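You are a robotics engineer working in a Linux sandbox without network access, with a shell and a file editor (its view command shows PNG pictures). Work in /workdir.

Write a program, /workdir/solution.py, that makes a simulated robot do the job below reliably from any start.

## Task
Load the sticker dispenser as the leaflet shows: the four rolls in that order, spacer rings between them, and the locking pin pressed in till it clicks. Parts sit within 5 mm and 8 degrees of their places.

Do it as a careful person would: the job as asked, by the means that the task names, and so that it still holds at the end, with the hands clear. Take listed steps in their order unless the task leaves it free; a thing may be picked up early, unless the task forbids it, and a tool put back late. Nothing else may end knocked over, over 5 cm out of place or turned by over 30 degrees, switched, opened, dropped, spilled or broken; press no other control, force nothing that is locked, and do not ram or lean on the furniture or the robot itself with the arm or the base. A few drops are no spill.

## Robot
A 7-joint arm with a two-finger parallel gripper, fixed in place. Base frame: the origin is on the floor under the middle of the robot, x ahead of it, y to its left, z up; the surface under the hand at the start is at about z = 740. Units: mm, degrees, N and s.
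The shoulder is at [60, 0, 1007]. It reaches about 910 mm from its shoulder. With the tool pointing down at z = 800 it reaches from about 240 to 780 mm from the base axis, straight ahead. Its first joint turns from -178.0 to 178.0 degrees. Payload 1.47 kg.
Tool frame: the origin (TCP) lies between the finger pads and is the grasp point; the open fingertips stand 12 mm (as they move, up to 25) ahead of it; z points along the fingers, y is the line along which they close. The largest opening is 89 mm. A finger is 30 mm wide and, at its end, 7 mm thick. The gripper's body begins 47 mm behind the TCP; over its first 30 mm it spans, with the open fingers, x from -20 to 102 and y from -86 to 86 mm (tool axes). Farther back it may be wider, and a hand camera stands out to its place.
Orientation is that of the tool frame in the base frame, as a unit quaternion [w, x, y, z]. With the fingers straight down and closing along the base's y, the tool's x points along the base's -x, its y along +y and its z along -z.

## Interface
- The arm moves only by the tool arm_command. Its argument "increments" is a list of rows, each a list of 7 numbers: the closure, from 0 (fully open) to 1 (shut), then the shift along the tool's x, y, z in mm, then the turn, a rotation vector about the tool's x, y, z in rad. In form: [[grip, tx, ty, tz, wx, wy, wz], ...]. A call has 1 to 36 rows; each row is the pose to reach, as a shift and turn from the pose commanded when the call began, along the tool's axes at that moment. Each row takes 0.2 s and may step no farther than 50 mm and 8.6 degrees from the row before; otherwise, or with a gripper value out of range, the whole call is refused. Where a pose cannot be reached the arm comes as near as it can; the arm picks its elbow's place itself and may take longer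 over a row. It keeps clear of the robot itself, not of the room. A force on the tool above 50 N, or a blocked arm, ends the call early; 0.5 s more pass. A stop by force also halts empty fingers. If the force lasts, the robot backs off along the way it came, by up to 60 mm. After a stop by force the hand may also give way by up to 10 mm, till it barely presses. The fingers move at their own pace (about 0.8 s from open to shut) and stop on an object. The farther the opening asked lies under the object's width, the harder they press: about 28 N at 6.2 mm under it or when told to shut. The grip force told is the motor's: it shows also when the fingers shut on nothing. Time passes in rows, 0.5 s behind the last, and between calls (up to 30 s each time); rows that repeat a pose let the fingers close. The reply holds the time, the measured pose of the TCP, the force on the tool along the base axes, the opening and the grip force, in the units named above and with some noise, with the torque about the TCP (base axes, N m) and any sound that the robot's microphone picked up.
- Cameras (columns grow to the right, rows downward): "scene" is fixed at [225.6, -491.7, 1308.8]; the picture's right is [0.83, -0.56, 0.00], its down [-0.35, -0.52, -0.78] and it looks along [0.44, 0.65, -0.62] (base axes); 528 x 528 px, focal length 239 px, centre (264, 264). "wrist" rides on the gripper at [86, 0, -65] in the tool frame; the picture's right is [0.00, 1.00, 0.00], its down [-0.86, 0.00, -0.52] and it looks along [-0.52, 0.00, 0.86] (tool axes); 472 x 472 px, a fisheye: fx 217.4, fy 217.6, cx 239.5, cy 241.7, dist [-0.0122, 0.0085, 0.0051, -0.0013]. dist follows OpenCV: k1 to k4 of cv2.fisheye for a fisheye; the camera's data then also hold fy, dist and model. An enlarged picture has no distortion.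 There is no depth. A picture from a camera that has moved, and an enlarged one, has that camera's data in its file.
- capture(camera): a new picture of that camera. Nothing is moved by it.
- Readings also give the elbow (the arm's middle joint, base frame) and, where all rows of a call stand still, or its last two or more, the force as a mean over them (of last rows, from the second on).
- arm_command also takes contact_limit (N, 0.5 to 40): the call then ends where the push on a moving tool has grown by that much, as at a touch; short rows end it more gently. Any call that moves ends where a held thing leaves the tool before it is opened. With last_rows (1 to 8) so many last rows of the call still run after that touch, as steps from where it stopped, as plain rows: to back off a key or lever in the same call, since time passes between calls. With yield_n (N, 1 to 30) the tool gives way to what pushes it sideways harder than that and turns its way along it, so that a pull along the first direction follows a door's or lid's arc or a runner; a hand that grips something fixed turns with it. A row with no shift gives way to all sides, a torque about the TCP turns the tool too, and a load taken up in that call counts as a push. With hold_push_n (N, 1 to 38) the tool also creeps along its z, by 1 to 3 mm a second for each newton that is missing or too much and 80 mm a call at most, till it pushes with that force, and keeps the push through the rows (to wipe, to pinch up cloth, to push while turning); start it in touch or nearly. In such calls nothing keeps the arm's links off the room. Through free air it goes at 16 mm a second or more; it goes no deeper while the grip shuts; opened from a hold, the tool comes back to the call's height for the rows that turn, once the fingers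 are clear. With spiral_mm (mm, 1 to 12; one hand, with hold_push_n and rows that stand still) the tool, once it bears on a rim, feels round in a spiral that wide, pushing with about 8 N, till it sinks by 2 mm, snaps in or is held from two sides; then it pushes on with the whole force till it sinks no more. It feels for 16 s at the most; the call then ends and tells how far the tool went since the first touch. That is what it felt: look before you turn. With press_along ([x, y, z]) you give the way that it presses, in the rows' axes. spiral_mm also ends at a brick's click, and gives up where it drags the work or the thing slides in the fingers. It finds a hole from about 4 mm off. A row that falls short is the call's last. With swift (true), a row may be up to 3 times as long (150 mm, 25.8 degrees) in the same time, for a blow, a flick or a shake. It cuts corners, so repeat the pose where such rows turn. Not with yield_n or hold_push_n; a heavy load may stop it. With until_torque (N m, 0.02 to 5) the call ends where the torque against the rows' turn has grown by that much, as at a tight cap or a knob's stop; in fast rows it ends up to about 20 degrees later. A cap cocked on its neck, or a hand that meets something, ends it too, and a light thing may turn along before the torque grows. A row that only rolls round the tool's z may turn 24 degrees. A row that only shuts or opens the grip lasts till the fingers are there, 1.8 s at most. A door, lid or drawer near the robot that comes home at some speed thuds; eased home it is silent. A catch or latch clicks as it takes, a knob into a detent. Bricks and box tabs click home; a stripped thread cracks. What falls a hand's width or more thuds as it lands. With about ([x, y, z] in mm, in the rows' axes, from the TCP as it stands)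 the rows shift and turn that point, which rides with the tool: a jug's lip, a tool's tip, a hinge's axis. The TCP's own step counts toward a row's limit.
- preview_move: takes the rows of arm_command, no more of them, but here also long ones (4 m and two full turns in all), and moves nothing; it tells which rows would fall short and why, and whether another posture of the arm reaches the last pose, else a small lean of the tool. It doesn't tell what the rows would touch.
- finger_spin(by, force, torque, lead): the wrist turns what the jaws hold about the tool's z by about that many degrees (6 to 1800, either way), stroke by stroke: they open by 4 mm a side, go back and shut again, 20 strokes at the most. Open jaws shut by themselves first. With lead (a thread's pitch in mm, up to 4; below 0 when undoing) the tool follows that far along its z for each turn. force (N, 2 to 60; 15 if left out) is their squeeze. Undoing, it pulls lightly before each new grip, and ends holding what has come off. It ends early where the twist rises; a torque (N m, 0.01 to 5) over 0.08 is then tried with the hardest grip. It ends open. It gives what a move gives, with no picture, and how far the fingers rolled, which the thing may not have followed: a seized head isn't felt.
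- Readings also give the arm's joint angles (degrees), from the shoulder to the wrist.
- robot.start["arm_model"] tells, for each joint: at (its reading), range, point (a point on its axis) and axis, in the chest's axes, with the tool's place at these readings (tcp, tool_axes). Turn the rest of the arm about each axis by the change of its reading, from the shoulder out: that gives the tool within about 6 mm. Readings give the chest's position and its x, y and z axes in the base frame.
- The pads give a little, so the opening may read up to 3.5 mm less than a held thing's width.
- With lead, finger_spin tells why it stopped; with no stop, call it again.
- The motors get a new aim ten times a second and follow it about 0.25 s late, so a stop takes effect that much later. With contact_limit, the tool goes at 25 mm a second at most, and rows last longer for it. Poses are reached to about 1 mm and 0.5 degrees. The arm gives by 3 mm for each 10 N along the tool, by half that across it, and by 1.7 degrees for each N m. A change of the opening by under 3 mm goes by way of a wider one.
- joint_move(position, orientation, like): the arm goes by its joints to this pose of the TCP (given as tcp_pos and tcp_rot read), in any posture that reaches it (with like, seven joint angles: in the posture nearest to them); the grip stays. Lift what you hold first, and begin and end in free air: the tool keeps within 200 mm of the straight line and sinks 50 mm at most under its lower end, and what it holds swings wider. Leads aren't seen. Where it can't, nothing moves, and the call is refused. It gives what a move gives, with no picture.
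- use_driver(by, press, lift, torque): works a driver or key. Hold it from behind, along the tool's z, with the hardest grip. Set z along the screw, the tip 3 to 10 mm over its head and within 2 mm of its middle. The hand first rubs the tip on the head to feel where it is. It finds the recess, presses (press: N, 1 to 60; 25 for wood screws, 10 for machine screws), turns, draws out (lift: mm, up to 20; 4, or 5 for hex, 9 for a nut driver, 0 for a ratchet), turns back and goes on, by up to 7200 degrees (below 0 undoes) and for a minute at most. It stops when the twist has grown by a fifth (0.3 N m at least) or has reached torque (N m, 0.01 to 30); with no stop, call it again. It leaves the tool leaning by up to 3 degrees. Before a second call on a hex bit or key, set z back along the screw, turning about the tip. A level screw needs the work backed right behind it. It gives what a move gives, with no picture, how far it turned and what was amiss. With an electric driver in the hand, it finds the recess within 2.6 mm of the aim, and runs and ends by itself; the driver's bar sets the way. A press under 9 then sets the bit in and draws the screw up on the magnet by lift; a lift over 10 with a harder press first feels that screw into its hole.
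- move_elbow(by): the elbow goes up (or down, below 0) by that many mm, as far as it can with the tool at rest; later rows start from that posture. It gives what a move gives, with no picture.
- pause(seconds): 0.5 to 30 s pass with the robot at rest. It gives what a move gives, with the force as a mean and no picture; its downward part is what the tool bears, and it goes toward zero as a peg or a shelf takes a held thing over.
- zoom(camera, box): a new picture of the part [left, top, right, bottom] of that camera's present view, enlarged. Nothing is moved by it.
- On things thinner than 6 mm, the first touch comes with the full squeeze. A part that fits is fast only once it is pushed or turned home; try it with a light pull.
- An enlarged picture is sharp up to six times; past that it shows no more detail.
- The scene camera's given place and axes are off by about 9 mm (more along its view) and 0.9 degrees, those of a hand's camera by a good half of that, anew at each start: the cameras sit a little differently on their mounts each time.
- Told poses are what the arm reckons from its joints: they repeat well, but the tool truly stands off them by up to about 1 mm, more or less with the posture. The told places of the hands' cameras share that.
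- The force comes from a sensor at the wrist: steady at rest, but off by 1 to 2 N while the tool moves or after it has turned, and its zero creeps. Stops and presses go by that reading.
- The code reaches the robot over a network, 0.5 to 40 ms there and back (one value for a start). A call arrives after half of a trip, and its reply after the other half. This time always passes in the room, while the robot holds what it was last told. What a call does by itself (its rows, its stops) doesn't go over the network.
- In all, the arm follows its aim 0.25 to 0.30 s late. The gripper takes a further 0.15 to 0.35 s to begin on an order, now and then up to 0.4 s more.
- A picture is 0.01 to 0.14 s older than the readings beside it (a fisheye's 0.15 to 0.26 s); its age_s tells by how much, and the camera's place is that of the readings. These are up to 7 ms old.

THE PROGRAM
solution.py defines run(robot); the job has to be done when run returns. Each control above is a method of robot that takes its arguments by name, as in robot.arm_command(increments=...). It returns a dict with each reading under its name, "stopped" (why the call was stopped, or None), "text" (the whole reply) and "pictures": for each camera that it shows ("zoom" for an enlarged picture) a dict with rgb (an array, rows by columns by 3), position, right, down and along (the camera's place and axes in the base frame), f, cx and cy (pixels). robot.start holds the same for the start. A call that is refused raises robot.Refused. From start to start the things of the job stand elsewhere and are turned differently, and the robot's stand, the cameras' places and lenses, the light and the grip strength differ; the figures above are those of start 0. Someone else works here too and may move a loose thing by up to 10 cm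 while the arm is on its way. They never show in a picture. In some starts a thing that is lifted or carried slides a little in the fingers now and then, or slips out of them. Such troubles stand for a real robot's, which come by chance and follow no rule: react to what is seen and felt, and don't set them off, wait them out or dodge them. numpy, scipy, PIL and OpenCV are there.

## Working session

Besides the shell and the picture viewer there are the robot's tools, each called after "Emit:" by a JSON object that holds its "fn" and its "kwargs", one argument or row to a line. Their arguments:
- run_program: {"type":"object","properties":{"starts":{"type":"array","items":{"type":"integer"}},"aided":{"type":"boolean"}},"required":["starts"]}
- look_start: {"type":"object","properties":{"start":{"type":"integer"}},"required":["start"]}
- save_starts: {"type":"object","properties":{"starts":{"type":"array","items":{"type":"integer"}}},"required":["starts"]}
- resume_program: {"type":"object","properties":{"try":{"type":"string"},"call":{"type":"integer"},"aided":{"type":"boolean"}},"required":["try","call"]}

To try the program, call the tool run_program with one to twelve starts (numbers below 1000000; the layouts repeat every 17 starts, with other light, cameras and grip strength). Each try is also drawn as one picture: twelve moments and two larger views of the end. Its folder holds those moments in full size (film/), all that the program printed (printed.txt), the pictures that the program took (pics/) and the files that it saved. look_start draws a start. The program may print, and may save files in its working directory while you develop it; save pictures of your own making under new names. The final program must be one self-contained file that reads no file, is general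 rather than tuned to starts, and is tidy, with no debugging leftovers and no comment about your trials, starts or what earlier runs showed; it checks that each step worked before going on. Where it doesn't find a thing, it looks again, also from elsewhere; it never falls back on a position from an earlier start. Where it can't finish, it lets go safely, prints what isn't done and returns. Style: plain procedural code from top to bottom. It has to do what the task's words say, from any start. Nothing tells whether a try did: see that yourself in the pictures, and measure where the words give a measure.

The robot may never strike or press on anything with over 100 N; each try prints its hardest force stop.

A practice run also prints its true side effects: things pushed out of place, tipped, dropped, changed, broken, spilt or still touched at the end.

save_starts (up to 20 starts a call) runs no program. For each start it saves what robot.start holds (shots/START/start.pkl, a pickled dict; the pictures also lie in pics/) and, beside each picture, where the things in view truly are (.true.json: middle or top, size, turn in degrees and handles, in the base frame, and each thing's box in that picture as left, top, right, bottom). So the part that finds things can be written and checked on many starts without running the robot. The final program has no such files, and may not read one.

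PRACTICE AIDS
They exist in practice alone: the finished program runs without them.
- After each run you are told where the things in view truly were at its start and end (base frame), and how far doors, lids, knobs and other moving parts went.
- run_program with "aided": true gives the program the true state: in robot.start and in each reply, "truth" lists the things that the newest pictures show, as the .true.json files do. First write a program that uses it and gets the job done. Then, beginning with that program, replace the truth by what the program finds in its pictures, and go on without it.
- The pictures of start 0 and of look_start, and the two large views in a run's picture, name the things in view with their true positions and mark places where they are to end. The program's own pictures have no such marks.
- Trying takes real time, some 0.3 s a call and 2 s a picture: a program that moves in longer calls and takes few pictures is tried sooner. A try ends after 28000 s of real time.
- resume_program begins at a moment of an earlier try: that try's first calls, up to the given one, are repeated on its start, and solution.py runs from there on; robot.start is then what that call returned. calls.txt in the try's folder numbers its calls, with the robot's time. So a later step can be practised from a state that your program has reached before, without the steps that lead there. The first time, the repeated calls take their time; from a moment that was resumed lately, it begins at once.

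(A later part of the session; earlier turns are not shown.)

```bash
cd /workdir && cat dev/build.sh && dev/build.sh && wc solution.py && grep -n '#D' solution.py | head; python -c "import ast;ast.parse(open('solution.py').read())"; diff <(cat dev/solution_027.py) solution.py
```

```text
#!/bin/bash
# build.sh [log [extra.py]] : log keeps the '#D ' lines and appends the logger
cd /workdir
if [ "$1" = log ]; then (cat src/p*.py | sed -E 's/^(\s*)#D /\1/'; [ -n "$2" ] && cat $2; cat dev/logtail.py) > solution.py
else cat src/p*.py | grep -v '^\s*#D ' > solution.py; fi
python3 -c "import ast;ast.parse(open('solution.py').read())" && wc -l solution.py
1736 solution.py
 1736 10913 82897 solution.py
27c27
< HEAD_HALF, HEAD_RADIUS, PIN_COLLAR, PIN_TIP = 9.8, 8.75, 25.9, 52.9
---
> HEAD_HALF, HEAD_RADIUS, PIN_COLLAR, PIN_TIP = 8.2, 8.7, 28.3, 55.2
183,185c183,185
<     head = lathe([(-HEAD_HALF, 7.8), (1.2 - HEAD_HALF, HEAD_RADIUS), (HEAD_HALF, HEAD_RADIUS)], sides=24)
<     collar = lathe([(HEAD_HALF, 4.86), (PIN_COLLAR, 4.86)], sides=20)
<     shaft = lathe([(PIN_COLLAR, 2.97), (PIN_TIP - 1.5, 2.97), (PIN_TIP, 1.8)], sides=16)
---
>     head = lathe([(-HEAD_HALF, 7.6), (1.4 - HEAD_HALF, HEAD_RADIUS), (HEAD_HALF, HEAD_RADIUS)], sides=24)
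>     collar = lathe([(HEAD_HALF, 4.8), (PIN_COLLAR, 4.8)], sides=20)
>     shaft = lathe([(PIN_COLLAR, 3.0), (PIN_TIP - 2.1, 3.0), (PIN_TIP, 1.75)], sides=16)
1226c1226
<     holds = [(0, 0, 0), (4, -10, 0), (18, 28, 0), (22, 36, 0), (40, 43, 0), (45, 50, 0)]
---
>     holds = [(0, 0, 0), (4, -9, 0), (18, 28, 0), (22, 38, 0), (40, 45, 0), (45, 52, 0)]
1394c1394
<         if share > best + (0.12 if name == "pin" and seen is not None else 0.05):
---
>         if share > best + 0.05:
```

```bash
cd /workdir && sed -n 1,420p solution.py
```

```text
"""Load the sticker dispenser: rolls and spacer rings in the leaflet's order, then the locking pin.

Everything is found with the wrist camera, by fitting the known shapes to its pictures.
Lengths are in mm, angles in degrees, poses are 4 x 4 matrices in the base frame.
"""
from functools import cache
from itertools import islice, permutations, product

import cv2
import numpy as np
from scipy.spatial import ConvexHull
from scipy.spatial.transform import Rotation

X, Y, Z = np.eye(3)
ROLLS = ("red", "green", "blue", "yellow")

# The arm.
SHOULDER = np.array([60.0, 0.0, 1007.0])
UPPER_ARM, FOREARM, FOREARM_BEND, WRIST_OFFSET, WRIST_LENGTH = 297.7, 351.2, 12.75, 76.0, 247.0
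FULL_OPENING = 88.8
TRAVEL_HEIGHT, CARRY_HEIGHT = 160.0, 120.0  # of the TCP over the table; the lower one with a disc
# The dispenser: origin under the middle of its plate, x along the rod to its tip.
PLATE = np.array([119.6, 54.6, 12.6])  # half its length, half its width, its height
ROD_HEIGHT, ROD_RADIUS = 75.0, 12.0
ROD_ROOT, ROD_HOLE, ROD_TIP = -102.0, 42.1, 58.1
# The pin: origin in the middle of its head, x along it to its tip.
HEAD_HALF, HEAD_RADIUS, PIN_COLLAR, PIN_TIP = 8.2, 8.7, 28.3, 55.2
PIN_START, PIN_HOME = 14.0, PIN_TIP - PIN_COLLAR  # how deep it goes in freely, and when it is home
# The leaflet: origin in the middle of its lower edge, x to the reader's right, y away from the reader.
SHEET_UP = np.array([0.0, np.sin(np.radians(25)), np.cos(np.radians(25))])
# The places on which the table is mapped.
GRID_STEP = 5.0
GRID = np.stack(np.meshgrid(np.arange(-300, 1100, GRID_STEP), np.arange(-1000, 1000, GRID_STEP), [0.0]), -1)[:, :, 0]

arm = {}    # the robot, its last readings and the pose last commanded
world = {}  # what has been found out so far


class Trouble(Exception):
    """A step went wrong and may be tried again."""


class Lost(Exception):
    """The job cannot be finished."""


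# ---------------------------------------------------------------- poses

def unit(v):
    return v / np.linalg.norm(v, axis=-1, keepdims=True)


def heading(angle):
    return np.array([np.cos(np.radians(angle)), np.sin(np.radians(angle)), 0.0])


def bearing(v):
    return np.degrees(np.arctan2(v[1], v[0]))


def wrap(angle):
    return (angle + 180) % 360 - 180


def turn(degrees):
    """The rotation for a rotation vector given in degrees."""
    return Rotation.from_rotvec(degrees, degrees=True).as_matrix()


def turn_of(rotation):
    return Rotation.from_matrix(rotation).as_rotvec(degrees=True)


def angle_between(a, b):
    return np.degrees(np.arccos(np.clip(unit(a) @ unit(b), -1, 1)))


def turn_onto(a, b):
    """The shortest rotation that takes direction a to direction b."""
    axis = np.cross(a, b)
    return turn(axis / (np.linalg.norm(axis) + 1e-12) * angle_between(a, b))


def frame(rotation=np.eye(3), place=(0, 0, 0)):
    pose = np.eye(4)
    pose[:3, :3], pose[:3, 3] = rotation, place
    return pose


def along(axis, place):
    """A pose whose x runs along the axis and whose y is level."""
    return frame(turn(Z * bearing(axis)) @ turn(Y * (angle_between(axis, Z) - 90)), place)


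def shifted(pose, by):
    return frame(pose[:3, :3], pose[:3, 3] + by)


def apply(pose, points):
    return np.asarray(points, float) @ pose[:3, :3].T + pose[:3, 3]


def inverse(pose):
    return frame(pose[:3, :3].T, -pose[:3, 3] @ pose[:3, :3])


def distance(a, b):
    return np.linalg.norm(a[:3, 3] - b[:3, 3])


# ---------------------------------------------------------------- shapes, made of convex solids

def box(xs, ys, zs):
    return np.array(list(product(xs, ys, zs)), float)


def lathe(profile, height=0.0, sides=40):
    """The corners of a body turned about x, from pairs of x and radius."""
    angles = np.arange(sides) * 2 * np.pi / sides
    return np.array([[x, r * np.cos(a), height + r * np.sin(a)] for x, r in profile for a in angles])


def curve(points, normals):
    """A closed line on a surface, as edge samples: point, direction and the normals on its two sides."""
    directions = unit(np.roll(points, -1, 0) - np.roll(points, 1, 0))
    normals = np.broadcast_to(normals, points.shape)
    return np.stack([points, directions, normals, normals], 1)


def make_shape(solids, curves=(), spacing=4.0):
    """Faces and edge samples of a thing, from pairs of corner points and colour."""
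    faces, edges, colours = [], [], []
    for corners, colour in solids:
        hull = ConvexHull(corners)
        faces.append(np.unique(hull.equations.round(5), axis=0))
        for i, k in product(range(len(hull.simplices)), range(3)):
            j = hull.neighbors[i, k]
            first, second = hull.equations[i, :3], hull.equations[j, :3]
            if j > i and first @ second < 0.99999:
                a, b = corners[np.delete(hull.simplices[i], k)]
                count = max(1, round(np.linalg.norm(b - a) / spacing))
                edges += [[a + (b - a) * (s + 0.5) / count, unit(b - a), first, second] for s in range(count)]
                colours += [colour] * count
    for samples in curves:
        edges += list(samples)
        colours += [""] * len(samples)
    points = np.vstack([np.array(edges)[:, 0]] + [corners for corners, _ in solids])
    bounds = np.array([[corners.min(0), corners.max(0)] for corners, _ in solids])
    return {"faces": faces, "edges": np.array(edges), "colours": np.array(colours), "points": points,
            "bounds": bounds, "size": np.linalg.norm(points, axis=1).max() + 15}


def disc_shape(radius, half, bore, colour):
    bores = [curve(lathe([(side * half, bore)], sides=28), side * X) for side in (-1, 1)]
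    shape = make_shape([(lathe([(-half, radius), (half, radius)], sides=48), colour)], bores, 3.0)
    return shape | {"radius": radius, "half": half}


def dispenser_shape(*load):
    corner = [(12.7 + 20 * np.cos(a), 88.5 + 20 * np.sin(a)) for a in np.radians(np.arange(10, 91, 20))]
    upright = np.array([[x, side * y, z] for x in (ROD_ROOT - 9.5, ROD_ROOT) for side in (-1, 1)
                        for y, z in corner + [(44.6, 12)]])
    rod = lathe([(ROD_ROOT, ROD_RADIUS), (ROD_TIP - 5, ROD_RADIUS), (ROD_TIP, 7.8)], ROD_HEIGHT, 32)
    rim = np.array([3.05 * heading(a) for a in range(0, 360, 15)])
    rim[:, 2] = np.sqrt(ROD_RADIUS ** 2 - rim[:, 1] ** 2)
    hole = curve(rim + [ROD_HOLE, 0, ROD_HEIGHT], unit(rim * [0, 1, 1]))
    plate = box((-1, 1), (-1, 1), (0.12, 1)) * PLATE
    return make_shape([(plate, "grey"), (upright, "grey"), (rod, ""), *load], [hole])


def leaflet_shape():
    def patch(left, right, low, high, front):
        return np.array([x * X + v * SHEET_UP + y * Y for x, v, y in box((left, right), (low, high), (front, 0.5))])
    return make_shape([(patch(-210, 210, 0, 292, 0), "white"), (patch(56, 196, 14.5, 80, -0.1), "dark")], spacing=10)


def cradle_shape(half, rails_end, *extras):
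    rails = [box((5 - half, rails_end), (13 * side, 26 * side), (8, 13)) for side in (-1, 1)]
    return make_shape([(part, "wood") for part in (box((-half, half), (-40, 40), (1, 8)), *rails, *extras)])


def pin_shape():
    head = lathe([(-HEAD_HALF, 7.6), (1.4 - HEAD_HALF, HEAD_RADIUS), (HEAD_HALF, HEAD_RADIUS)], sides=24)
    collar = lathe([(HEAD_HALF, 4.8), (PIN_COLLAR, 4.8)], sides=20)
    shaft = lathe([(PIN_COLLAR, 3.0), (PIN_TIP - 2.1, 3.0), (PIN_TIP, 1.75)], sides=16)
    shape = make_shape([(head, "black"), (collar, "steel"), (shaft, "steel")], spacing=1.5)
    return shape | {"radius": HEAD_RADIUS, "half": HEAD_HALF}


def tip_reach(opening):
    """How far the fingertips stand ahead of the TCP: they swing on links."""
    return np.sqrt(55 ** 2 - (opening / 2 - 8.9) ** 2) - 30


def hand_corners(opening):
    """The hand's solids in the tool frame: the fingers first, the camera last."""
    tip, inner = tip_reach(opening), opening / 2
    knuckle = min(inner + 52, 86)
    finger = [np.vstack([box((-15, 15), (inner, inner + 7), (tip - 41, tip - 3)),
                         box((-12, 12), (inner, inner + 7), (tip,))]),
              box((-11, 11), (inner + 7, inner + 14), (tip - 45, tip - 10)),
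              np.array([[x, y, z] for x in (-13, 13) for y, z in [(inner + 3, tip - 41), (inner + 19, tip - 40),
                        (knuckle, tip - 66), (knuckle, tip - 80), (12, -50)]])]
    body = np.vstack([box((-25, 25), (-53, 53), (-47,)), box((-40, 40), (-57, 57), (-150, -290))])
    return (finger + [part * [1, -1, 1] for part in finger]
            + [body, box((-55, -28), (-16, 16), (-120, -76)), box((62, 104), (-22, 22), (-95, -47))])


@cache
def hand_shape(opening):
    return make_shape([(corners, "") for corners in hand_corners(opening)], spacing=5)


def kind_of(name):
    return name.split()[0]


def shape_of(name):
    return SHAPES[kind_of(name)]


def gap(shape, pose, other, other_pose, least):
    """About how far two things are apart, if that is under the least gap so far; below 0 they overlap."""
    relative = inverse(other_pose) @ pose
    for mover, at, thing in (shape, relative, other), (other, inverse(relative), shape):
        points, (lows, highs) = at[:3, :3] @ mover["points"].T + at[:3, 3:], thing["bounds"].transpose(1, 0, 2)
        for k in np.flatnonzero(np.maximum(lows - points.max(1), points.min(1) - highs).max(1) < least):
            outside, planes = np.maximum(lows[k, :, None] - points, points - highs[k, :, None]).max(0), thing["faces"][k]
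            heights = (planes[:, :3] @ points[:, outside < least] + planes[:, 3:]).max(0)
            least = np.maximum(heights, outside[outside < least]).min(initial=least)
    return least


def placed(faces, pose):
    """The solids' faces, moved to a pose."""
    return [planes @ inverse(pose) for planes in faces]


SHAPES = {colour: disc_shape(27.0, 11.9, 13.3, colour) for colour in ROLLS} | {
    "ring": disc_shape(28.85, 5.95, 14.0, "white"), "dispenser": dispenser_shape(), "leaflet": leaflet_shape(),
    "cradle": cradle_shape(145, 104, box((112, 142), (-15, 15), (8, 38))), "tray": cradle_shape(80, 75),
    "pin": pin_shape()}


# ---------------------------------------------------------------- pictures

def camera_pose(picture):
    axes = np.column_stack([picture["right"], picture["down"], picture["along"]])
    return frame(Rotation.from_matrix(axes).as_matrix(), picture["position"])


def make_view(picture, opening):
    """A wrist picture with its lens, the tool's pose, and the hand as something that hides things."""
    tool = camera_pose(picture) @ inverse(world["told mount"])
    hand = [ConvexHull(corners).equations for corners in hand_corners(opening)[:-2]]
    lens = {key: picture[key] for key in ("f", "fy", "cx", "cy", "dist") if key in picture}
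    image = cv2.GaussianBlur(picture["rgb"].astype(np.float32), (0, 0), 0.9)
    return lens | {"tool": tool, "hand": placed(hand, tool), "image": image, "layers": {}}


def camera_of(view):
    return view["tool"] @ world["mount"]


def project(view, points, camera=None):
    local = apply(inverse(camera_of(view) if camera is None else camera), points)
    if view.get("dist") is None:
        flat = local[..., :2] / np.maximum(local[..., 2:], 1e-3)
    else:
        off_axis = np.linalg.norm(local[..., :2], axis=-1, keepdims=True) + 1e-9
        angle = np.arctan2(off_axis, local[..., 2:])
        bent = angle * (1 + sum(k * angle ** (2 * i + 2) for i, k in enumerate(view["dist"])))
        flat = local[..., :2] / off_axis * np.where(angle < 1.5, bent, 9)
    return flat * [view["f"], view.get("fy", view["f"])] + [view["cx"] - 0.5, view["cy"] - 0.5]


def in_picture(view, pixels):
    inside = ((pixels > 2) & (pixels < np.array(view["image"].shape[1::-1]) - 3)).all(-1)
    if view.get("dist") is not None:
        inside &= np.linalg.norm(pixels - [view["cx"], view["cy"]], axis=-1) < 1.06 * view["f"]
    return inside


def pixels_per_mm(view, point):
    return view["f"] / np.linalg.norm(point - camera_of(view)[:3, 3])


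def sample(image, pixels):
    grid = np.clip(pixels, -5, 5000).astype(np.float32).reshape(-1, pixels.shape[-2], 2)
    values = cv2.remap(image, grid, None, cv2.INTER_LINEAR, borderMode=cv2.BORDER_REPLICATE)
    return values.reshape(pixels.shape[:-1] + image.shape[2:])


def tints(colours):
    """Redness, blueness and brightness as logarithms, measured from the table's colour."""
    red, green, blue = np.moveaxis(np.log((colours + 8) / (world["table colour"] + 8)), -1, 0)
    return red - green, blue - green, (red + green + blue) / 3


def learn_table_colour(image):
    """The table's colour stands for the light and the camera's colour cast."""
    colours = image.reshape(-1, 3) + 1
    redness, yellowness = np.log(colours[:, 0] / colours[:, 1]), np.log(colours[:, 1] / colours[:, 2])
    tan = (yellowness > 0.2) & (yellowness < 0.85) & (redness > -0.12) & (redness < 0.3) & (colours[:, 1] > 60)
    world["table colour"] = np.median(colours[tan], 0)


def colour_mask(image, colour):
    """How surely each pixel has the colour, from 0 to 1."""
    red, blue, light = tints(image)
    margins = {
        "red": [red - 0.26],
        "green": [-0.27 - red, 0.25 - blue],
        "blue": [blue - 0.45, -0.15 - red],
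        "yellow": [-0.16 - blue, 0.2 - red],
        "wood": [red - 0.06, 0.24 - red, blue + 0.12, 0.2 - blue],
        "table": [0.06 - abs(red), 0.1 - abs(blue), light + 0.7],
        "white": [blue - 0.12, 0.35 - blue, red + 0.17, 0.04 - red, (light + 0.3) / 3],
        "grey": [blue - 0.2, 0.52 - blue, red + 0.27, -0.02 - red],
        "dark": [blue - 0.1, red + 0.3, 0.05 - red, (-0.35 - light) / 3],
        "steel": [blue - 0.1, 0.5 - blue, red + 0.25, 0.04 - red],
        "black": [blue - 0.08, 0.48 - blue, red + 0.25, 0.04 - red, (-0.3 - light) / 3],
    }[colour]
    return np.clip(np.minimum.reduce(margins) / 0.06 + 0.5, 0, 1).astype(np.float32)


def layer(view, colour, blur=0.0):
    """A colour's mask, or without a colour the picture itself, blurred by about that many pixels."""
    key = colour, round(2 * np.log2(blur + 0.5))
    if key not in view["layers"]:
        plain = colour_mask(view["image"], colour) if colour else view["image"]
        view["layers"][key] = cv2.GaussianBlur(plain, (0, 0), 2 ** (key[1] / 2))
    return view["layers"][key]


def hidden(points, eye, solids, skin=0.4):
    """Which points lie behind one of the solids, seen from the eye."""
    behind = np.zeros(len(points), bool)
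    for planes in solids:
        height = points @ planes[:, :3].T + planes[:, 3] + skin
        rise = (eye - points) @ planes[:, :3].T + 1e-9
        crossing = -height / rise
        behind |= np.where(rise < 0, crossing, 0).max(1, initial=0) < np.where(rise > 0, crossing, 1).min(1, initial=1)
    return behind


def outline(shape, pose, view, others, most=500):
    """The shape's edges that the view should show.

    Gives their points, the directions across them (outward at a silhouette), the colours inside the
    silhouettes, and the share of the edges that is in plain view.
    """
    eye = camera_of(view)[:3, 3]
    own_eye = apply(inverse(pose), eye)
    points, directions, first, second = np.moveaxis(shape["edges"], 1, 0)
    sight = unit(own_eye - points)
    a, b, bend = (first * sight).sum(1), (second * sight).sum(1), (first * second).sum(1)
    silhouette = a * b < 0
    chosen = np.flatnonzero(silhouette | ((np.minimum(a, b) > 0.25) & ((bend < 0.85) | (bend > 0.99999))))
    chosen = chosen[np.unique(np.linspace(0, len(chosen) - 1, most).astype(int))]
    chosen = chosen[~hidden(points[chosen], own_eye, shape["faces"])]
    across = unit(np.cross(directions[chosen], sight[chosen]) + 1e-9)
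    across *= np.where((across * (first + second)[chosen]).sum(1) < 0, -1, 1)[:, None]
    points = apply(pose, points[chosen])
    seen = in_picture(view, project(view, points)) & ~hidden(points, eye, view["hand"] + list(others), -0.7)
    colours = np.where(silhouette[chosen], shape["colours"][chosen], "")
    return points[seen], across[seen] @ pose[:3, :3].T, colours[seen], seen.sum() / max(len(seen), 1)


def rate(shape, pose, shifts, views, blur, others):
    """For each shift of the pose: how well do colour borders and edges follow the shape's outline?"""
    scores = np.zeros(len(shifts))
    for view in views:
        points, across, colours, share = outline(shape, pose, view, others, 120)
        if len(points) < 8:
            continue
        pixels = 0.6 * blur * pixels_per_mm(view, pose[:3, 3])
        inner, outer = (project(view, points + side * blur * across + shifts[:, None]) for side in (-1, 1))
        image = layer(view, "", pixels)
        fits = 0.4 * np.minimum(np.linalg.norm(sample(image, inner) - sample(image, outer), axis=-1) / 40, 1)
        for colour in set(colours) - {""}:
            mask, these = layer(view, colour, pixels), colours == colour
            fits[:, these] += sample(mask, inner[:, these]) - sample(mask, outer[:, these])
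        scores += (fits * in_picture(view, outer)).mean(1) * min(1, share / 0.6)
    return scores / len(views)


def sweep(shape, poses, spans, step, views, others=(), keep=3):
    """Try each pose on a grid of shifts along the span vectors; give the best few."""
    ticks = [np.linspace(-1, 1, 2 * int(np.ceil(np.linalg.norm(span) / step)) + 1) for span in spans]
    shifts = np.array(list(product(*ticks))) @ np.array(spans, float)
    rated = []
    for pose in poses:
        scores = rate(shape, pose, shifts, views, step, others)
        rated.append((scores.max(), shifted(pose, shifts[scores.argmax()])))
    return sorted(rated, key=lambda entry: -entry[0])[:keep]


def find_edges(view, points, across, colours, reach):
    """The picture's edge next to each point, within a reach in mm: pixel, normal, strength, offset."""
    pixels = project(view, points)
    normals = unit(project(view, points + 0.1 * across) - pixels)
    width = max(2.0, reach * pixels_per_mm(view, points.mean(0)))
    steps = np.arange(-np.ceil(width) - 1.5, np.ceil(width) + 2, 0.5)
    lines = pixels[:, None] + steps[:, None] * normals[:, None]
    profile = sum(sample(view["image"], lines + k * normals[:, None, ::-1] * [1, -1]) for k in (-2, 0, 2)) / 3
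    slope = np.linalg.norm(profile[:, 4:] - profile[:, :-4], axis=2) / 2
    before, middle, after, steps = slope[:, :-2], slope[:, 1:-1], slope[:, 2:], steps[3:-3]
    merit = np.where((middle >= before) & (middle > after), middle ** 0.7 * np.exp(-(steps / width) ** 2), 0)
    for colour in set(colours) - {""}:
        these = colours == colour
        inner, outer = (sample(layer(view, colour), lines[these, 3:-3] + k * normals[these, None]) for k in (-3, 3))
        merit[these] *= 0.25 + np.clip(inner - outer, -0.2, 1)
    best = np.arange(len(points)), merit.argmax(1)
    vertex = (before[best] - after[best]) / (2 * (before[best] - 2 * middle[best] + after[best]) - 1e-6)
    offsets = steps[best[1]] + 0.5 * np.clip(vertex, -0.5, 0.5)
    strength = np.clip((middle[best] - 1) / 4, 0, 1) * (merit[best] > 0)
    return pixels + offsets[:, None] * normals, normals, strength, offsets
```

Emit:
{"fn": "run_program", "kwargs": {
  "starts": [144,145,146,147,148,149,150,151,152,153,154,155]
}}

```text
start 144: the program ran to its end; ended at 521 s after 285 calls; force stops 0; side effects: none; picture: runs/030_start144/film.png
truly, at the start (base frame, mm): sticker dispenser middle [678.0, 203.0, 794.0], turned 27.0 degrees; blue sticker roll middle [747.0, -103.0, 775.0], turned 169.0 degrees; spacer ring middle [624.0, 480.0, 777.0], turned -26.0 degrees; red sticker roll middle [770.0, 14.0, 775.0], turned 169.0 degrees; spacer ring middle [600.0, 430.0, 777.0], turned -26.0 degrees; yellow sticker roll middle [736.0, -162.0, 775.0], turned 169.0 degrees; spacer ring middle [576.0, 381.0, 777.0], turned -26.0 degrees; green sticker roll middle [759.0, -44.0, 775.0], turned 169.0 degrees; locking pin middle [724.0, -218.0, 782.0], turned -101.0 degrees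; spacer cradle middle [600.0, 430.0, 747.0], turned -116.0 degrees
truly, at the end (base frame, mm): sticker dispenser middle [678.0, 203.0, 794.0], turned 27.0 degrees; blue sticker roll middle [598.0, 163.0, 814.0], turned 117.0 degrees; spacer ring middle [681.0, 205.0, 814.0], turned -63.0 degrees; red sticker roll middle [631.0, 180.0, 814.0], turned 117.0 degrees; spacer ring middle [648.0, 188.0, 814.0], turned -63.0 degrees; yellow sticker roll middle [664.0, 196.0, 814.0], turned 117.0 degrees; spacer ring middle [615.0, 171.0, 814.0], turned -63.0 degrees; green sticker roll middle [698.0, 213.0, 814.0], turned 117.0 degrees; locking pin middle [715.0, 222.0, 831.0], turned -38.0 degrees; leaflet middle [970.0, 125.0, 873.0], turned -101.0 degrees; spacer cradle middle [602.0, 430.0, 747.0], turned -116.0 degrees; roll cradle middle [750.0, -94.0, 759.0], turned -101.0 degrees
Done: blue, ring 1, red, ring 2, yellow, ring 3, green and the pin are in place.

start 145: the program ran to its end; ended at 604 s after 301 calls; force stops 0; side effects: none; picture: runs/030_start145/film.png
truly, at the start (base frame, mm): sticker dispenser middle [464.0, -415.0, 794.0], turned -20.0 degrees; blue sticker roll middle [174.0, -681.0, 775.0], turned 128.0 degrees; spacer ring middle [680.0, -266.0, 777.0], turned -46.0 degrees; red sticker roll middle [268.0, -607.0, 775.0], turned 128.0 degrees; spacer ring middle [640.0, -304.0, 777.0], turned -46.0 degrees; yellow sticker roll middle [127.0, -719.0, 775.0], turned 128.0 degrees; spacer ring middle [600.0, -342.0, 777.0], turned -46.0 degrees; green sticker roll middle [221.0, -644.0, 775.0], turned 128.0 degrees; locking pin middle [71.0, -778.0, 771.0], turned -109.0 degrees; spacer cradle middle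 [640.0, -304.0, 747.0], turned -136.0 degrees
truly, at the end (base frame, mm): sticker dispenser middle [464.0, -415.0, 794.0], turned -20.0 degrees; blue sticker roll middle [380.0, -383.0, 814.0], turned 69.0 degrees; spacer ring middle [466.0, -416.0, 814.0], turned -110.0 degrees; red sticker roll middle [414.0, -396.0, 814.0], turned -110.0 degrees; spacer ring middle [432.0, -403.0, 814.0], turned 70.0 degrees; yellow sticker roll middle [449.0, -409.0, 814.0], turned 70.0 degrees; spacer ring middle [397.0, -390.0, 814.0], turned -110.0 degrees; green sticker roll middle [484.0, -422.0, 814.0], turned -110.0 degrees; locking pin middle [503.0, -429.0, 831.0], turned -63.0 degrees; spacer cradle middle [640.0, -304.0, 747.0], turned -136.0 degrees; leaflet middle [650.0, -654.0, 873.0], turned -122.0 degrees
Done: blue, ring 1, red, ring 2, yellow, ring 3, green and the pin are in place.

start 146: the program ran to its end; ended at 737 s after 347 calls; force stops 0; side effects: none; picture: runs/030_start146/film.png
truly, at the start (base frame, mm): sticker dispenser middle [407.0, -355.0, 794.0], turned -108.0 degrees; blue sticker roll middle [219.0, -606.0, 775.0], turned 123.0 degrees; spacer ring middle [682.0, -218.0, 777.0], turned -13.0 degrees; red sticker roll middle [319.0, -541.0, 775.0], turned 123.0 degrees; spacer ring middle [670.0, -271.0, 777.0], turned -13.0 degrees; yellow sticker roll middle [168.0, -639.0, 775.0], turned 123.0 degrees; spacer ring middle [657.0, -325.0, 777.0], turned -13.0 degrees; green sticker roll middle [269.0, -573.0, 775.0], turned 123.0 degrees; locking pin middle [149.0, -672.0, 758.0], turned -167.0 degrees
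truly, at the end (base frame, mm): sticker dispenser middle [407.0, -355.0, 794.0], turned -108.0 degrees; blue sticker roll middle [434.0, -270.0, 814.0], turned -18.0 degrees; spacer ring middle [406.0, -358.0, 814.0], turned 162.0 degrees; red sticker roll middle [423.0, -305.0, 814.0], turned -18.0 degrees; spacer ring middle [417.0, -323.0, 814.0], turned -18.0 degrees; yellow sticker roll middle [411.0, -340.0, 814.0], turned -18.0 degrees; spacer ring middle [429.0, -287.0, 814.0], turned 162.0 degrees; green sticker roll middle [400.0, -375.0, 814.0], turned 162.0 degrees; locking pin middle [394.0, -395.0, 831.0], turned 73.0 degrees; leaflet middle [529.0, -666.0, 873.0], turned -142.0 degrees; roll cradle middle [221.0, -602.0, 759.0], turned -137.0 degrees; spacer cradle middle [671.0, -272.0, 747.0], turned -102.0 degrees
Trying again: the part 'pin' has slipped out of the fingers
Done: blue, ring 1, red, ring 2, yellow, ring 3, green and the pin are in place.

start 147: the program ran to its end; ended at 614 s after 317 calls; force stops 0; side effects: none; picture: runs/030_start147/film.png
truly, at the start (base frame, mm): sticker dispenser middle [532.0, 9.0, 794.0], turned 34.0 degrees; blue sticker roll middle [510.0, -318.0, 775.0], turned -159.0 degrees; spacer ring middle [409.0, 283.0, 777.0], turned 36.0 degrees; red sticker roll middle [466.0, -207.0, 775.0], turned -159.0 degrees; spacer ring middle [442.0, 239.0, 777.0], turned 36.0 degrees; yellow sticker roll middle [532.0, -374.0, 775.0], turned -159.0 degrees; spacer ring middle [474.0, 195.0, 777.0], turned 36.0 degrees; green sticker roll middle [488.0, -263.0, 775.0], turned -159.0 degrees; locking pin middle [579.0, -428.0, 754.0], turned 35.0 degrees; spacer cradle middle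 [442.0, 239.0, 747.0], turned -54.0 degrees
truly, at the end (base frame, mm): sticker dispenser middle [532.0, 9.0, 794.0], turned 34.0 degrees; blue sticker roll middle [458.0, -41.0, 814.0], turned -56.0 degrees; spacer ring middle [535.0, 11.0, 814.0], turned 124.0 degrees; red sticker roll middle [489.0, -20.0, 814.0], turned 124.0 degrees; spacer ring middle [504.0, -9.0, 814.0], turned -56.0 degrees; yellow sticker roll middle [519.0, 1.0, 814.0], turned -56.0 degrees; spacer ring middle [474.0, -30.0, 814.0], turned -56.0 degrees; green sticker roll middle [550.0, 22.0, 814.0], turned -56.0 degrees; locking pin middle [567.0, 33.0, 831.0], turned 35.0 degrees; leaflet middle [829.0, -73.0, 873.0], turned -83.0 degrees; spacer cradle middle [443.0, 240.0, 747.0], turned -53.0 degrees; roll cradle middle [507.0, -309.0, 759.0], turned -69.0 degrees
Done: blue, ring 1, red, ring 2, yellow, ring 3, green and the pin are in place.

start 148: the program ran to its end; ended at 196 s after 102 calls; force stops 3, the hardest at 61 N; side effects: none; picture: runs/030_start148/film.png
truly, at the start (base frame, mm): sticker dispenser middle [580.0, -381.0, 794.0], turned -8.0 degrees; blue sticker roll middle [340.0, -625.0, 775.0], turned 116.0 degrees; spacer ring middle [705.0, -71.0, 777.0], turned -9.0 degrees; red sticker roll middle [448.0, -573.0, 775.0], turned 116.0 degrees; spacer ring middle [697.0, -126.0, 777.0], turned -9.0 degrees; yellow sticker roll middle [286.0, -651.0, 775.0], turned 116.0 degrees; spacer ring middle [688.0, -180.0, 777.0], turned -9.0 degrees; green sticker roll middle [394.0, -599.0, 775.0], turned 116.0 degrees; locking pin middle [224.0, -705.0, 771.0], turned 14.0 degrees
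truly, at the end (base frame, mm): sticker dispenser middle [580.0, -381.0, 794.0], turned -8.0 degrees; blue sticker roll middle [292.0, -451.0, 801.0], turned 14.0 degrees; spacer ring middle [705.0, -71.0, 777.0], turned -9.0 degrees; red sticker roll middle [503.0, -1158.0, 767.0], turned 109.0 degrees; spacer ring middle [697.0, -126.0, 777.0], turned -9.0 degrees; yellow sticker roll middle [272.0, -461.0, 791.0], turned 41.0 degrees; spacer ring middle [688.0, -180.0, 777.0], turned -9.0 degrees; green sticker roll middle [346.0, -554.0, 752.0], turned -7.0 degrees; locking pin middle [167.0, -725.0, 771.0], turned -163.0 degrees; roll cradle middle [358.0, -417.0, 818.0], turned -153.0 degrees
Trying again: the dispenser is not where it was
Trying again: a move ended early (the arm fell short)
Trying again: a move ended early (the arm fell short)
Trying again: a move ended early (the arm fell short)
Trying again: a move ended early (the arm fell short)
Trying again: a move ended early (the arm fell short)
Trying again: a move ended early (the arm fell short)
Trying again: a move ended early (the arm fell short)
Trying again: a move ended early (the arm fell short)
Trying again: a move ended early (the arm fell short)
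Trying again: a move ended early (stopped in row 4: the force on the tool passed its limit at 61 N (the readings are from after the stop); the commanded pose is now the measured one)
Trying again: a move ended early (the arm fell short)
Trying again: a move ended early (stopped in row 5: the force on the tool passed its limit at 56 N (the readings are from after the stop); the commanded pose is now the measured one)
Trying again: the part 'blue' has slipped out of the fingers
Not done: the part 'blue' is not on the rod. Still to be put on: blue, ring 1, red, ring 2, yellow, ring 3, green, pin.

start 149: the program ran to its end; ended at 865 s after 424 calls; force stops 0; side effects: none; picture: runs/030_start149/film.png
truly, at the start (base frame, mm): sticker dispenser middle [623.0, 78.0, 794.0], turned -146.0 degrees; blue sticker roll middle [641.0, -231.0, 775.0], turned -164.0 degrees; spacer ring middle [512.0, 409.0, 777.0], turned -15.0 degrees; red sticker roll middle [607.0, -116.0, 775.0], turned -164.0 degrees; spacer ring middle [498.0, 356.0, 777.0], turned -15.0 degrees; yellow sticker roll middle [658.0, -289.0, 775.0], turned -164.0 degrees; spacer ring middle [484.0, 303.0, 777.0], turned -15.0 degrees; green sticker roll middle [624.0, -174.0, 775.0], turned -164.0 degrees; locking pin middle [674.0, -344.0, 782.0], turned -74.0 degrees
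truly, at the end (base frame, mm): sticker dispenser middle [623.0, 78.0, 794.0], turned -146.0 degrees; blue sticker roll middle [697.0, 128.0, 814.0], turned -56.0 degrees; spacer ring middle [621.0, 76.0, 814.0], turned -56.0 degrees; red sticker roll middle [666.0, 107.0, 814.0], turned 124.0 degrees; spacer ring middle [651.0, 97.0, 814.0], turned -56.0 degrees; yellow sticker roll middle [636.0, 87.0, 814.0], turned -56.0 degrees; spacer ring middle [682.0, 118.0, 814.0], turned -56.0 degrees; green sticker roll middle [605.0, 66.0, 814.0], turned 124.0 degrees; locking pin middle [589.0, 54.0, 831.0], turned 153.0 degrees; leaflet middle [901.0, 127.0, 873.0], turned -89.0 degrees; roll cradle middle [638.0, -222.0, 759.0], turned -74.0 degrees; spacer cradle middle [499.0, 355.0, 747.0], turned -105.0 degrees
Trying again: the part 'red' has slipped out of the fingers
Trying again: the part 'green' has slipped out of the fingers
Trying again: the part 'green' has slipped out of the fingers
Done: blue, ring 1, red, ring 2, yellow, ring 3, green and the pin are in place.

start 150: the program ran to its end; ended at 944 s after 446 calls; force stops 0; side effects: none; picture: runs/030_start150/film.png
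truly, at the start (base frame, mm): sticker dispenser middle [441.0, -497.0, 794.0], turned -79.0 degrees; blue sticker roll middle [152.0, -672.0, 775.0], turned 144.0 degrees; spacer ring middle [688.0, -321.0, 777.0], turned -62.0 degrees; red sticker roll middle [223.0, -576.0, 775.0], turned 144.0 degrees; spacer ring middle [640.0, -347.0, 777.0], turned -62.0 degrees; yellow sticker roll middle [117.0, -721.0, 775.0], turned 144.0 degrees; spacer ring middle [591.0, -373.0, 777.0], turned -62.0 degrees; green sticker roll middle [188.0, -624.0, 775.0], turned 144.0 degrees; locking pin middle [105.0, -768.0, 782.0], turned -108.0 degrees; spacer cradle middle [640.0, -347.0, 747.0], turned -152.0 degrees
truly, at the end (base frame, mm): sticker dispenser middle [441.0, -497.0, 794.0], turned -79.0 degrees; blue sticker roll middle [424.0, -409.0, 814.0], turned 11.0 degrees; spacer ring middle [441.0, -501.0, 814.0], turned 11.0 degrees; red sticker roll middle [431.0, -446.0, 814.0], turned -169.0 degrees; spacer ring middle [434.0, -464.0, 814.0], turned 11.0 degrees; yellow sticker roll middle [438.0, -482.0, 814.0], turned 11.0 degrees; spacer ring middle [427.0, -428.0, 814.0], turned 11.0 degrees; green sticker roll middle [445.0, -519.0, 814.0], turned 11.0 degrees; locking pin middle [449.0, -539.0, 831.0], turned 2.0 degrees; leaflet middle [600.0, -725.0, 873.0], turned -126.0 degrees; spacer cradle middle [637.0, -338.0, 747.0], turned -152.0 degrees; roll cradle middle [157.0, -662.0, 759.0], turned -127.0 degrees
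Trying again: the part 'ring 1' has slipped out of the fingers
Trying again: the part 'red' has slipped out of the fingers
Trying again: the part 'pin' has slipped out of the fingers
Done: blue, ring 1, red, ring 2, yellow, ring 3, green and the pin are in place.

start 151: the program ran to its end; ended at 613 s after 311 calls; force stops 0; side effects: none; picture: runs/030_start151/film.png
truly, at the start (base frame, mm): sticker dispenser middle [628.0, 51.0, 794.0], turned 18.0 degrees; blue sticker roll middle [609.0, -221.0, 775.0], turned -174.0 degrees; spacer ring middle [612.0, 413.0, 777.0], turned -34.0 degrees; red sticker roll middle [597.0, -101.0, 775.0], turned -174.0 degrees; spacer ring middle [581.0, 368.0, 777.0], turned -34.0 degrees; yellow sticker roll middle [615.0, -280.0, 775.0], turned -174.0 degrees; spacer ring middle [550.0, 322.0, 777.0], turned -34.0 degrees; green sticker roll middle [603.0, -161.0, 775.0], turned -174.0 degrees; locking pin middle [603.0, -362.0, 752.0], turned -145.0 degrees; roll cradle middle [607.0, -211.0, 759.0], turned -84.0 degrees
truly, at the end (base frame, mm): sticker dispenser middle [628.0, 51.0, 794.0], turned 18.0 degrees; blue sticker roll middle [543.0, 22.0, 814.0], turned 108.0 degrees; spacer ring middle [631.0, 52.0, 814.0], turned 108.0 degrees; red sticker roll middle [578.0, 34.0, 814.0], turned 108.0 degrees; spacer ring middle [596.0, 40.0, 814.0], turned 108.0 degrees; yellow sticker roll middle [613.0, 46.0, 814.0], turned 108.0 degrees; spacer ring middle [561.0, 28.0, 814.0], turned 108.0 degrees; green sticker roll middle [649.0, 58.0, 814.0], turned 108.0 degrees; locking pin middle [668.0, 64.0, 831.0], turned -9.0 degrees; leaflet middle [931.0, 138.0, 873.0], turned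 -101.0 degrees; roll cradle middle [610.0, -210.0, 759.0], turned -84.0 degrees; spacer cradle middle [581.0, 368.0, 747.0], turned -124.0 degrees
Done: blue, ring 1, red, ring 2, yellow, ring 3, green and the pin are in place.

start 152: the program ran to its end; ended at 1317 s after 628 calls; force stops 0; side effects: none; picture: runs/030_start152/film.png
truly, at the start (base frame, mm): sticker dispenser middle [568.0, -407.0, 794.0], turned -174.0 degrees; blue sticker roll middle [253.0, -546.0, 775.0], turned 146.0 degrees; spacer ring middle [721.0, -134.0, 777.0], turned -62.0 degrees; red sticker roll middle [320.0, -446.0, 775.0], turned 146.0 degrees; spacer ring middle [672.0, -160.0, 777.0], turned -62.0 degrees; yellow sticker roll middle [219.0, -595.0, 775.0], turned 146.0 degrees; spacer ring middle [624.0, -186.0, 777.0], turned -62.0 degrees; green sticker roll middle [286.0, -496.0, 775.0], turned 146.0 degrees; locking pin middle [187.0, -642.0, 782.0], turned -124.0 degrees
truly, at the end (base frame, mm): sticker dispenser middle [568.0, -407.0, 794.0], turned -174.0 degrees; blue sticker roll middle [657.0, -398.0, 814.0], turned -84.0 degrees; spacer ring middle [565.0, -408.0, 814.0], turned 95.0 degrees; red sticker roll middle [620.0, -402.0, 814.0], turned 96.0 degrees; spacer ring middle [602.0, -404.0, 814.0], turned 96.0 degrees; yellow sticker roll middle [583.0, -406.0, 814.0], turned 95.0 degrees; spacer ring middle [639.0, -400.0, 814.0], turned 96.0 degrees; green sticker roll middle [546.0, -409.0, 814.0], turned -85.0 degrees; locking pin middle [527.0, -411.0, 831.0], turned 145.0 degrees; leaflet middle [801.0, -544.0, 873.0], turned -128.0 degrees; spacer cradle middle [673.0, -161.0, 747.0], turned -152.0 degrees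; roll cradle middle [260.0, -538.0, 759.0], turned -124.0 degrees
Trying again: the part 'yellow' has slipped out of the fingers
Trying again: the part 'yellow' has slipped out of the fingers
Trying again: the part 'yellow' has slipped out of the fingers
Trying again: the part 'yellow' is not lined up with the rod
Trying again: the part 'yellow' has slipped out of the fingers
Trying again: the part 'ring 3' has slipped out of the fingers
Trying again: the part 'ring 3' has slipped out of the fingers
Trying again: the part 'green' has slipped out of the fingers
Done: blue, ring 1, red, ring 2, yellow, ring 3, green and the pin are in place.

start 153: the program ran to its end; ended at 660 s after 326 calls; force stops 0; side effects: none; picture: runs/030_start153/film.png
truly, at the start (base frame, mm): sticker dispenser middle [555.0, 69.0, 794.0], turned -112.0 degrees; blue sticker roll middle [442.0, -248.0, 775.0], turned -180.0 degrees; spacer ring middle [559.0, 404.0, 777.0], turned 27.0 degrees; red sticker roll middle [441.0, -128.0, 775.0], turned -180.0 degrees; spacer ring middle [584.0, 355.0, 777.0], turned 27.0 degrees; yellow sticker roll middle [443.0, -308.0, 775.0], turned -180.0 degrees; spacer ring middle [609.0, 306.0, 777.0], turned 27.0 degrees; green sticker roll middle [442.0, -188.0, 775.0], turned -180.0 degrees; locking pin middle [443.0, -365.0, 782.0], turned -90.0 degrees
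truly, at the end (base frame, mm): sticker dispenser middle [555.0, 69.0, 794.0], turned -112.0 degrees; blue sticker roll middle [589.0, 152.0, 814.0], turned 158.0 degrees; spacer ring middle [554.0, 66.0, 814.0], turned -30.0 degrees; red sticker roll middle [575.0, 118.0, 814.0], turned -5.0 degrees; spacer ring middle [568.0, 100.0, 814.0], turned -21.0 degrees; yellow sticker roll middle [561.0, 83.0, 814.0], turned -25.0 degrees; spacer ring middle [582.0, 135.0, 814.0], turned -22.0 degrees; green sticker roll middle [547.0, 49.0, 814.0], turned -24.0 degrees; locking pin middle [540.0, 30.0, 831.0], turned -139.0 degrees; leaflet middle [843.0, 135.0, 873.0], turned -82.0 degrees; roll cradle middle [443.0, -238.0, 759.0], turned -90.0 degrees; spacer cradle middle [585.0, 356.0, 747.0], turned -63.0 degrees
Trying again: the part 'ring 2' has slipped out of the fingers
Done: blue, ring 1, red, ring 2, yellow, ring 3, green and the pin are in place.

start 154: the program ran to its end; ended at 582 s after 289 calls; force stops 0; side effects: none; picture: runs/030_start154/film.png
truly, at the start (base frame, mm): sticker dispenser middle [502.0, -436.0, 794.0], turned -146.0 degrees; blue sticker roll middle [153.0, -535.0, 775.0], turned 144.0 degrees; spacer ring middle [522.0, -185.0, 777.0], turned -59.0 degrees; red sticker roll middle [224.0, -438.0, 775.0], turned 144.0 degrees; spacer ring middle [475.0, -213.0, 777.0], turned -59.0 degrees; yellow sticker roll middle [118.0, -583.0, 775.0], turned 144.0 degrees; spacer ring middle [427.0, -241.0, 777.0], turned -59.0 degrees; green sticker roll middle [189.0, -486.0, 775.0], turned 144.0 degrees; locking pin middle [80.0, -602.0, 758.0], turned -77.0 degrees; roll cradle middle [159.0, -526.0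, 759.0], turned -126.0 degrees
truly, at the end (base frame, mm): sticker dispenser middle [502.0, -437.0, 794.0], turned -145.0 degrees; blue sticker roll middle [576.0, -386.0, 814.0], turned -56.0 degrees; spacer ring middle [499.0, -439.0, 814.0], turned 125.0 degrees; red sticker roll middle [545.0, -407.0, 814.0], turned -56.0 degrees; spacer ring middle [530.0, -417.0, 814.0], turned 125.0 degrees; yellow sticker roll middle [514.0, -428.0, 814.0], turned -56.0 degrees; spacer ring middle [560.0, -396.0, 814.0], turned -56.0 degrees; green sticker roll middle [483.0, -449.0, 814.0], turned -56.0 degrees; locking pin middle [467.0, -460.0, 831.0], turned 128.0 degrees; leaflet middle [696.0, -599.0, 873.0], turned -152.0 degrees; spacer cradle middle [474.0, -212.0, 747.0], turned -149.0 degrees; roll cradle middle [159.0, -526.0, 759.0], turned -126.0 degrees
Done: blue, ring 1, red, ring 2, yellow, ring 3, green and the pin are in place.

start 155: the program ran to its end; ended at 568 s after 294 calls; force stops 0; side effects: none; picture: runs/030_start155/film.png
truly, at the start (base frame, mm): sticker dispenser middle [521.0, 153.0, 794.0], turned 175.0 degrees; blue sticker roll middle [525.0, -197.0, 775.0], turned -162.0 degrees; spacer ring middle [416.0, 393.0, 777.0], turned 1.0 degrees; red sticker roll middle [487.0, -83.0, 775.0], turned -162.0 degrees; spacer ring middle [417.0, 338.0, 777.0], turned 1.0 degrees; yellow sticker roll middle [543.0, -254.0, 775.0], turned -162.0 degrees; spacer ring middle [418.0, 283.0, 777.0], turned 1.0 degrees; green sticker roll middle [506.0, -140.0, 775.0], turned -162.0 degrees; locking pin middle [561.0, -308.0, 782.0], turned -72.0 degrees; roll cradle middle [521.0, -188.0, 759.0], turned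 -72.0 degrees; spacer cradle middle [417.0, 338.0, 747.0], turned -89.0 degrees
truly, at the end (base frame, mm): sticker dispenser middle [521.0, 153.0, 794.0], turned 175.0 degrees; blue sticker roll middle [610.0, 145.0, 814.0], turned -95.0 degrees; spacer ring middle [518.0, 153.0, 814.0], turned 85.0 degrees; red sticker roll middle [573.0, 148.0, 814.0], turned -95.0 degrees; spacer ring middle [555.0, 150.0, 814.0], turned 85.0 degrees; yellow sticker roll middle [537.0, 151.0, 814.0], turned 85.0 degrees; spacer ring middle [592.0, 146.0, 814.0], turned 85.0 degrees; green sticker roll middle [500.0, 155.0, 814.0], turned 85.0 degrees; locking pin middle [479.0, 156.0, 831.0], turned 150.0 degrees; spacer cradle middle [417.0, 338.0, 747.0], turned -89.0 degrees; leaflet middle [862.0, 155.0, 873.0], turned -94.0 degrees; roll cradle middle [522.0, -187.0, 759.0], turned -72.0 degrees
Done: blue, ring 1, red, ring 2, yellow, ring 3, green and the pin are in place.
```

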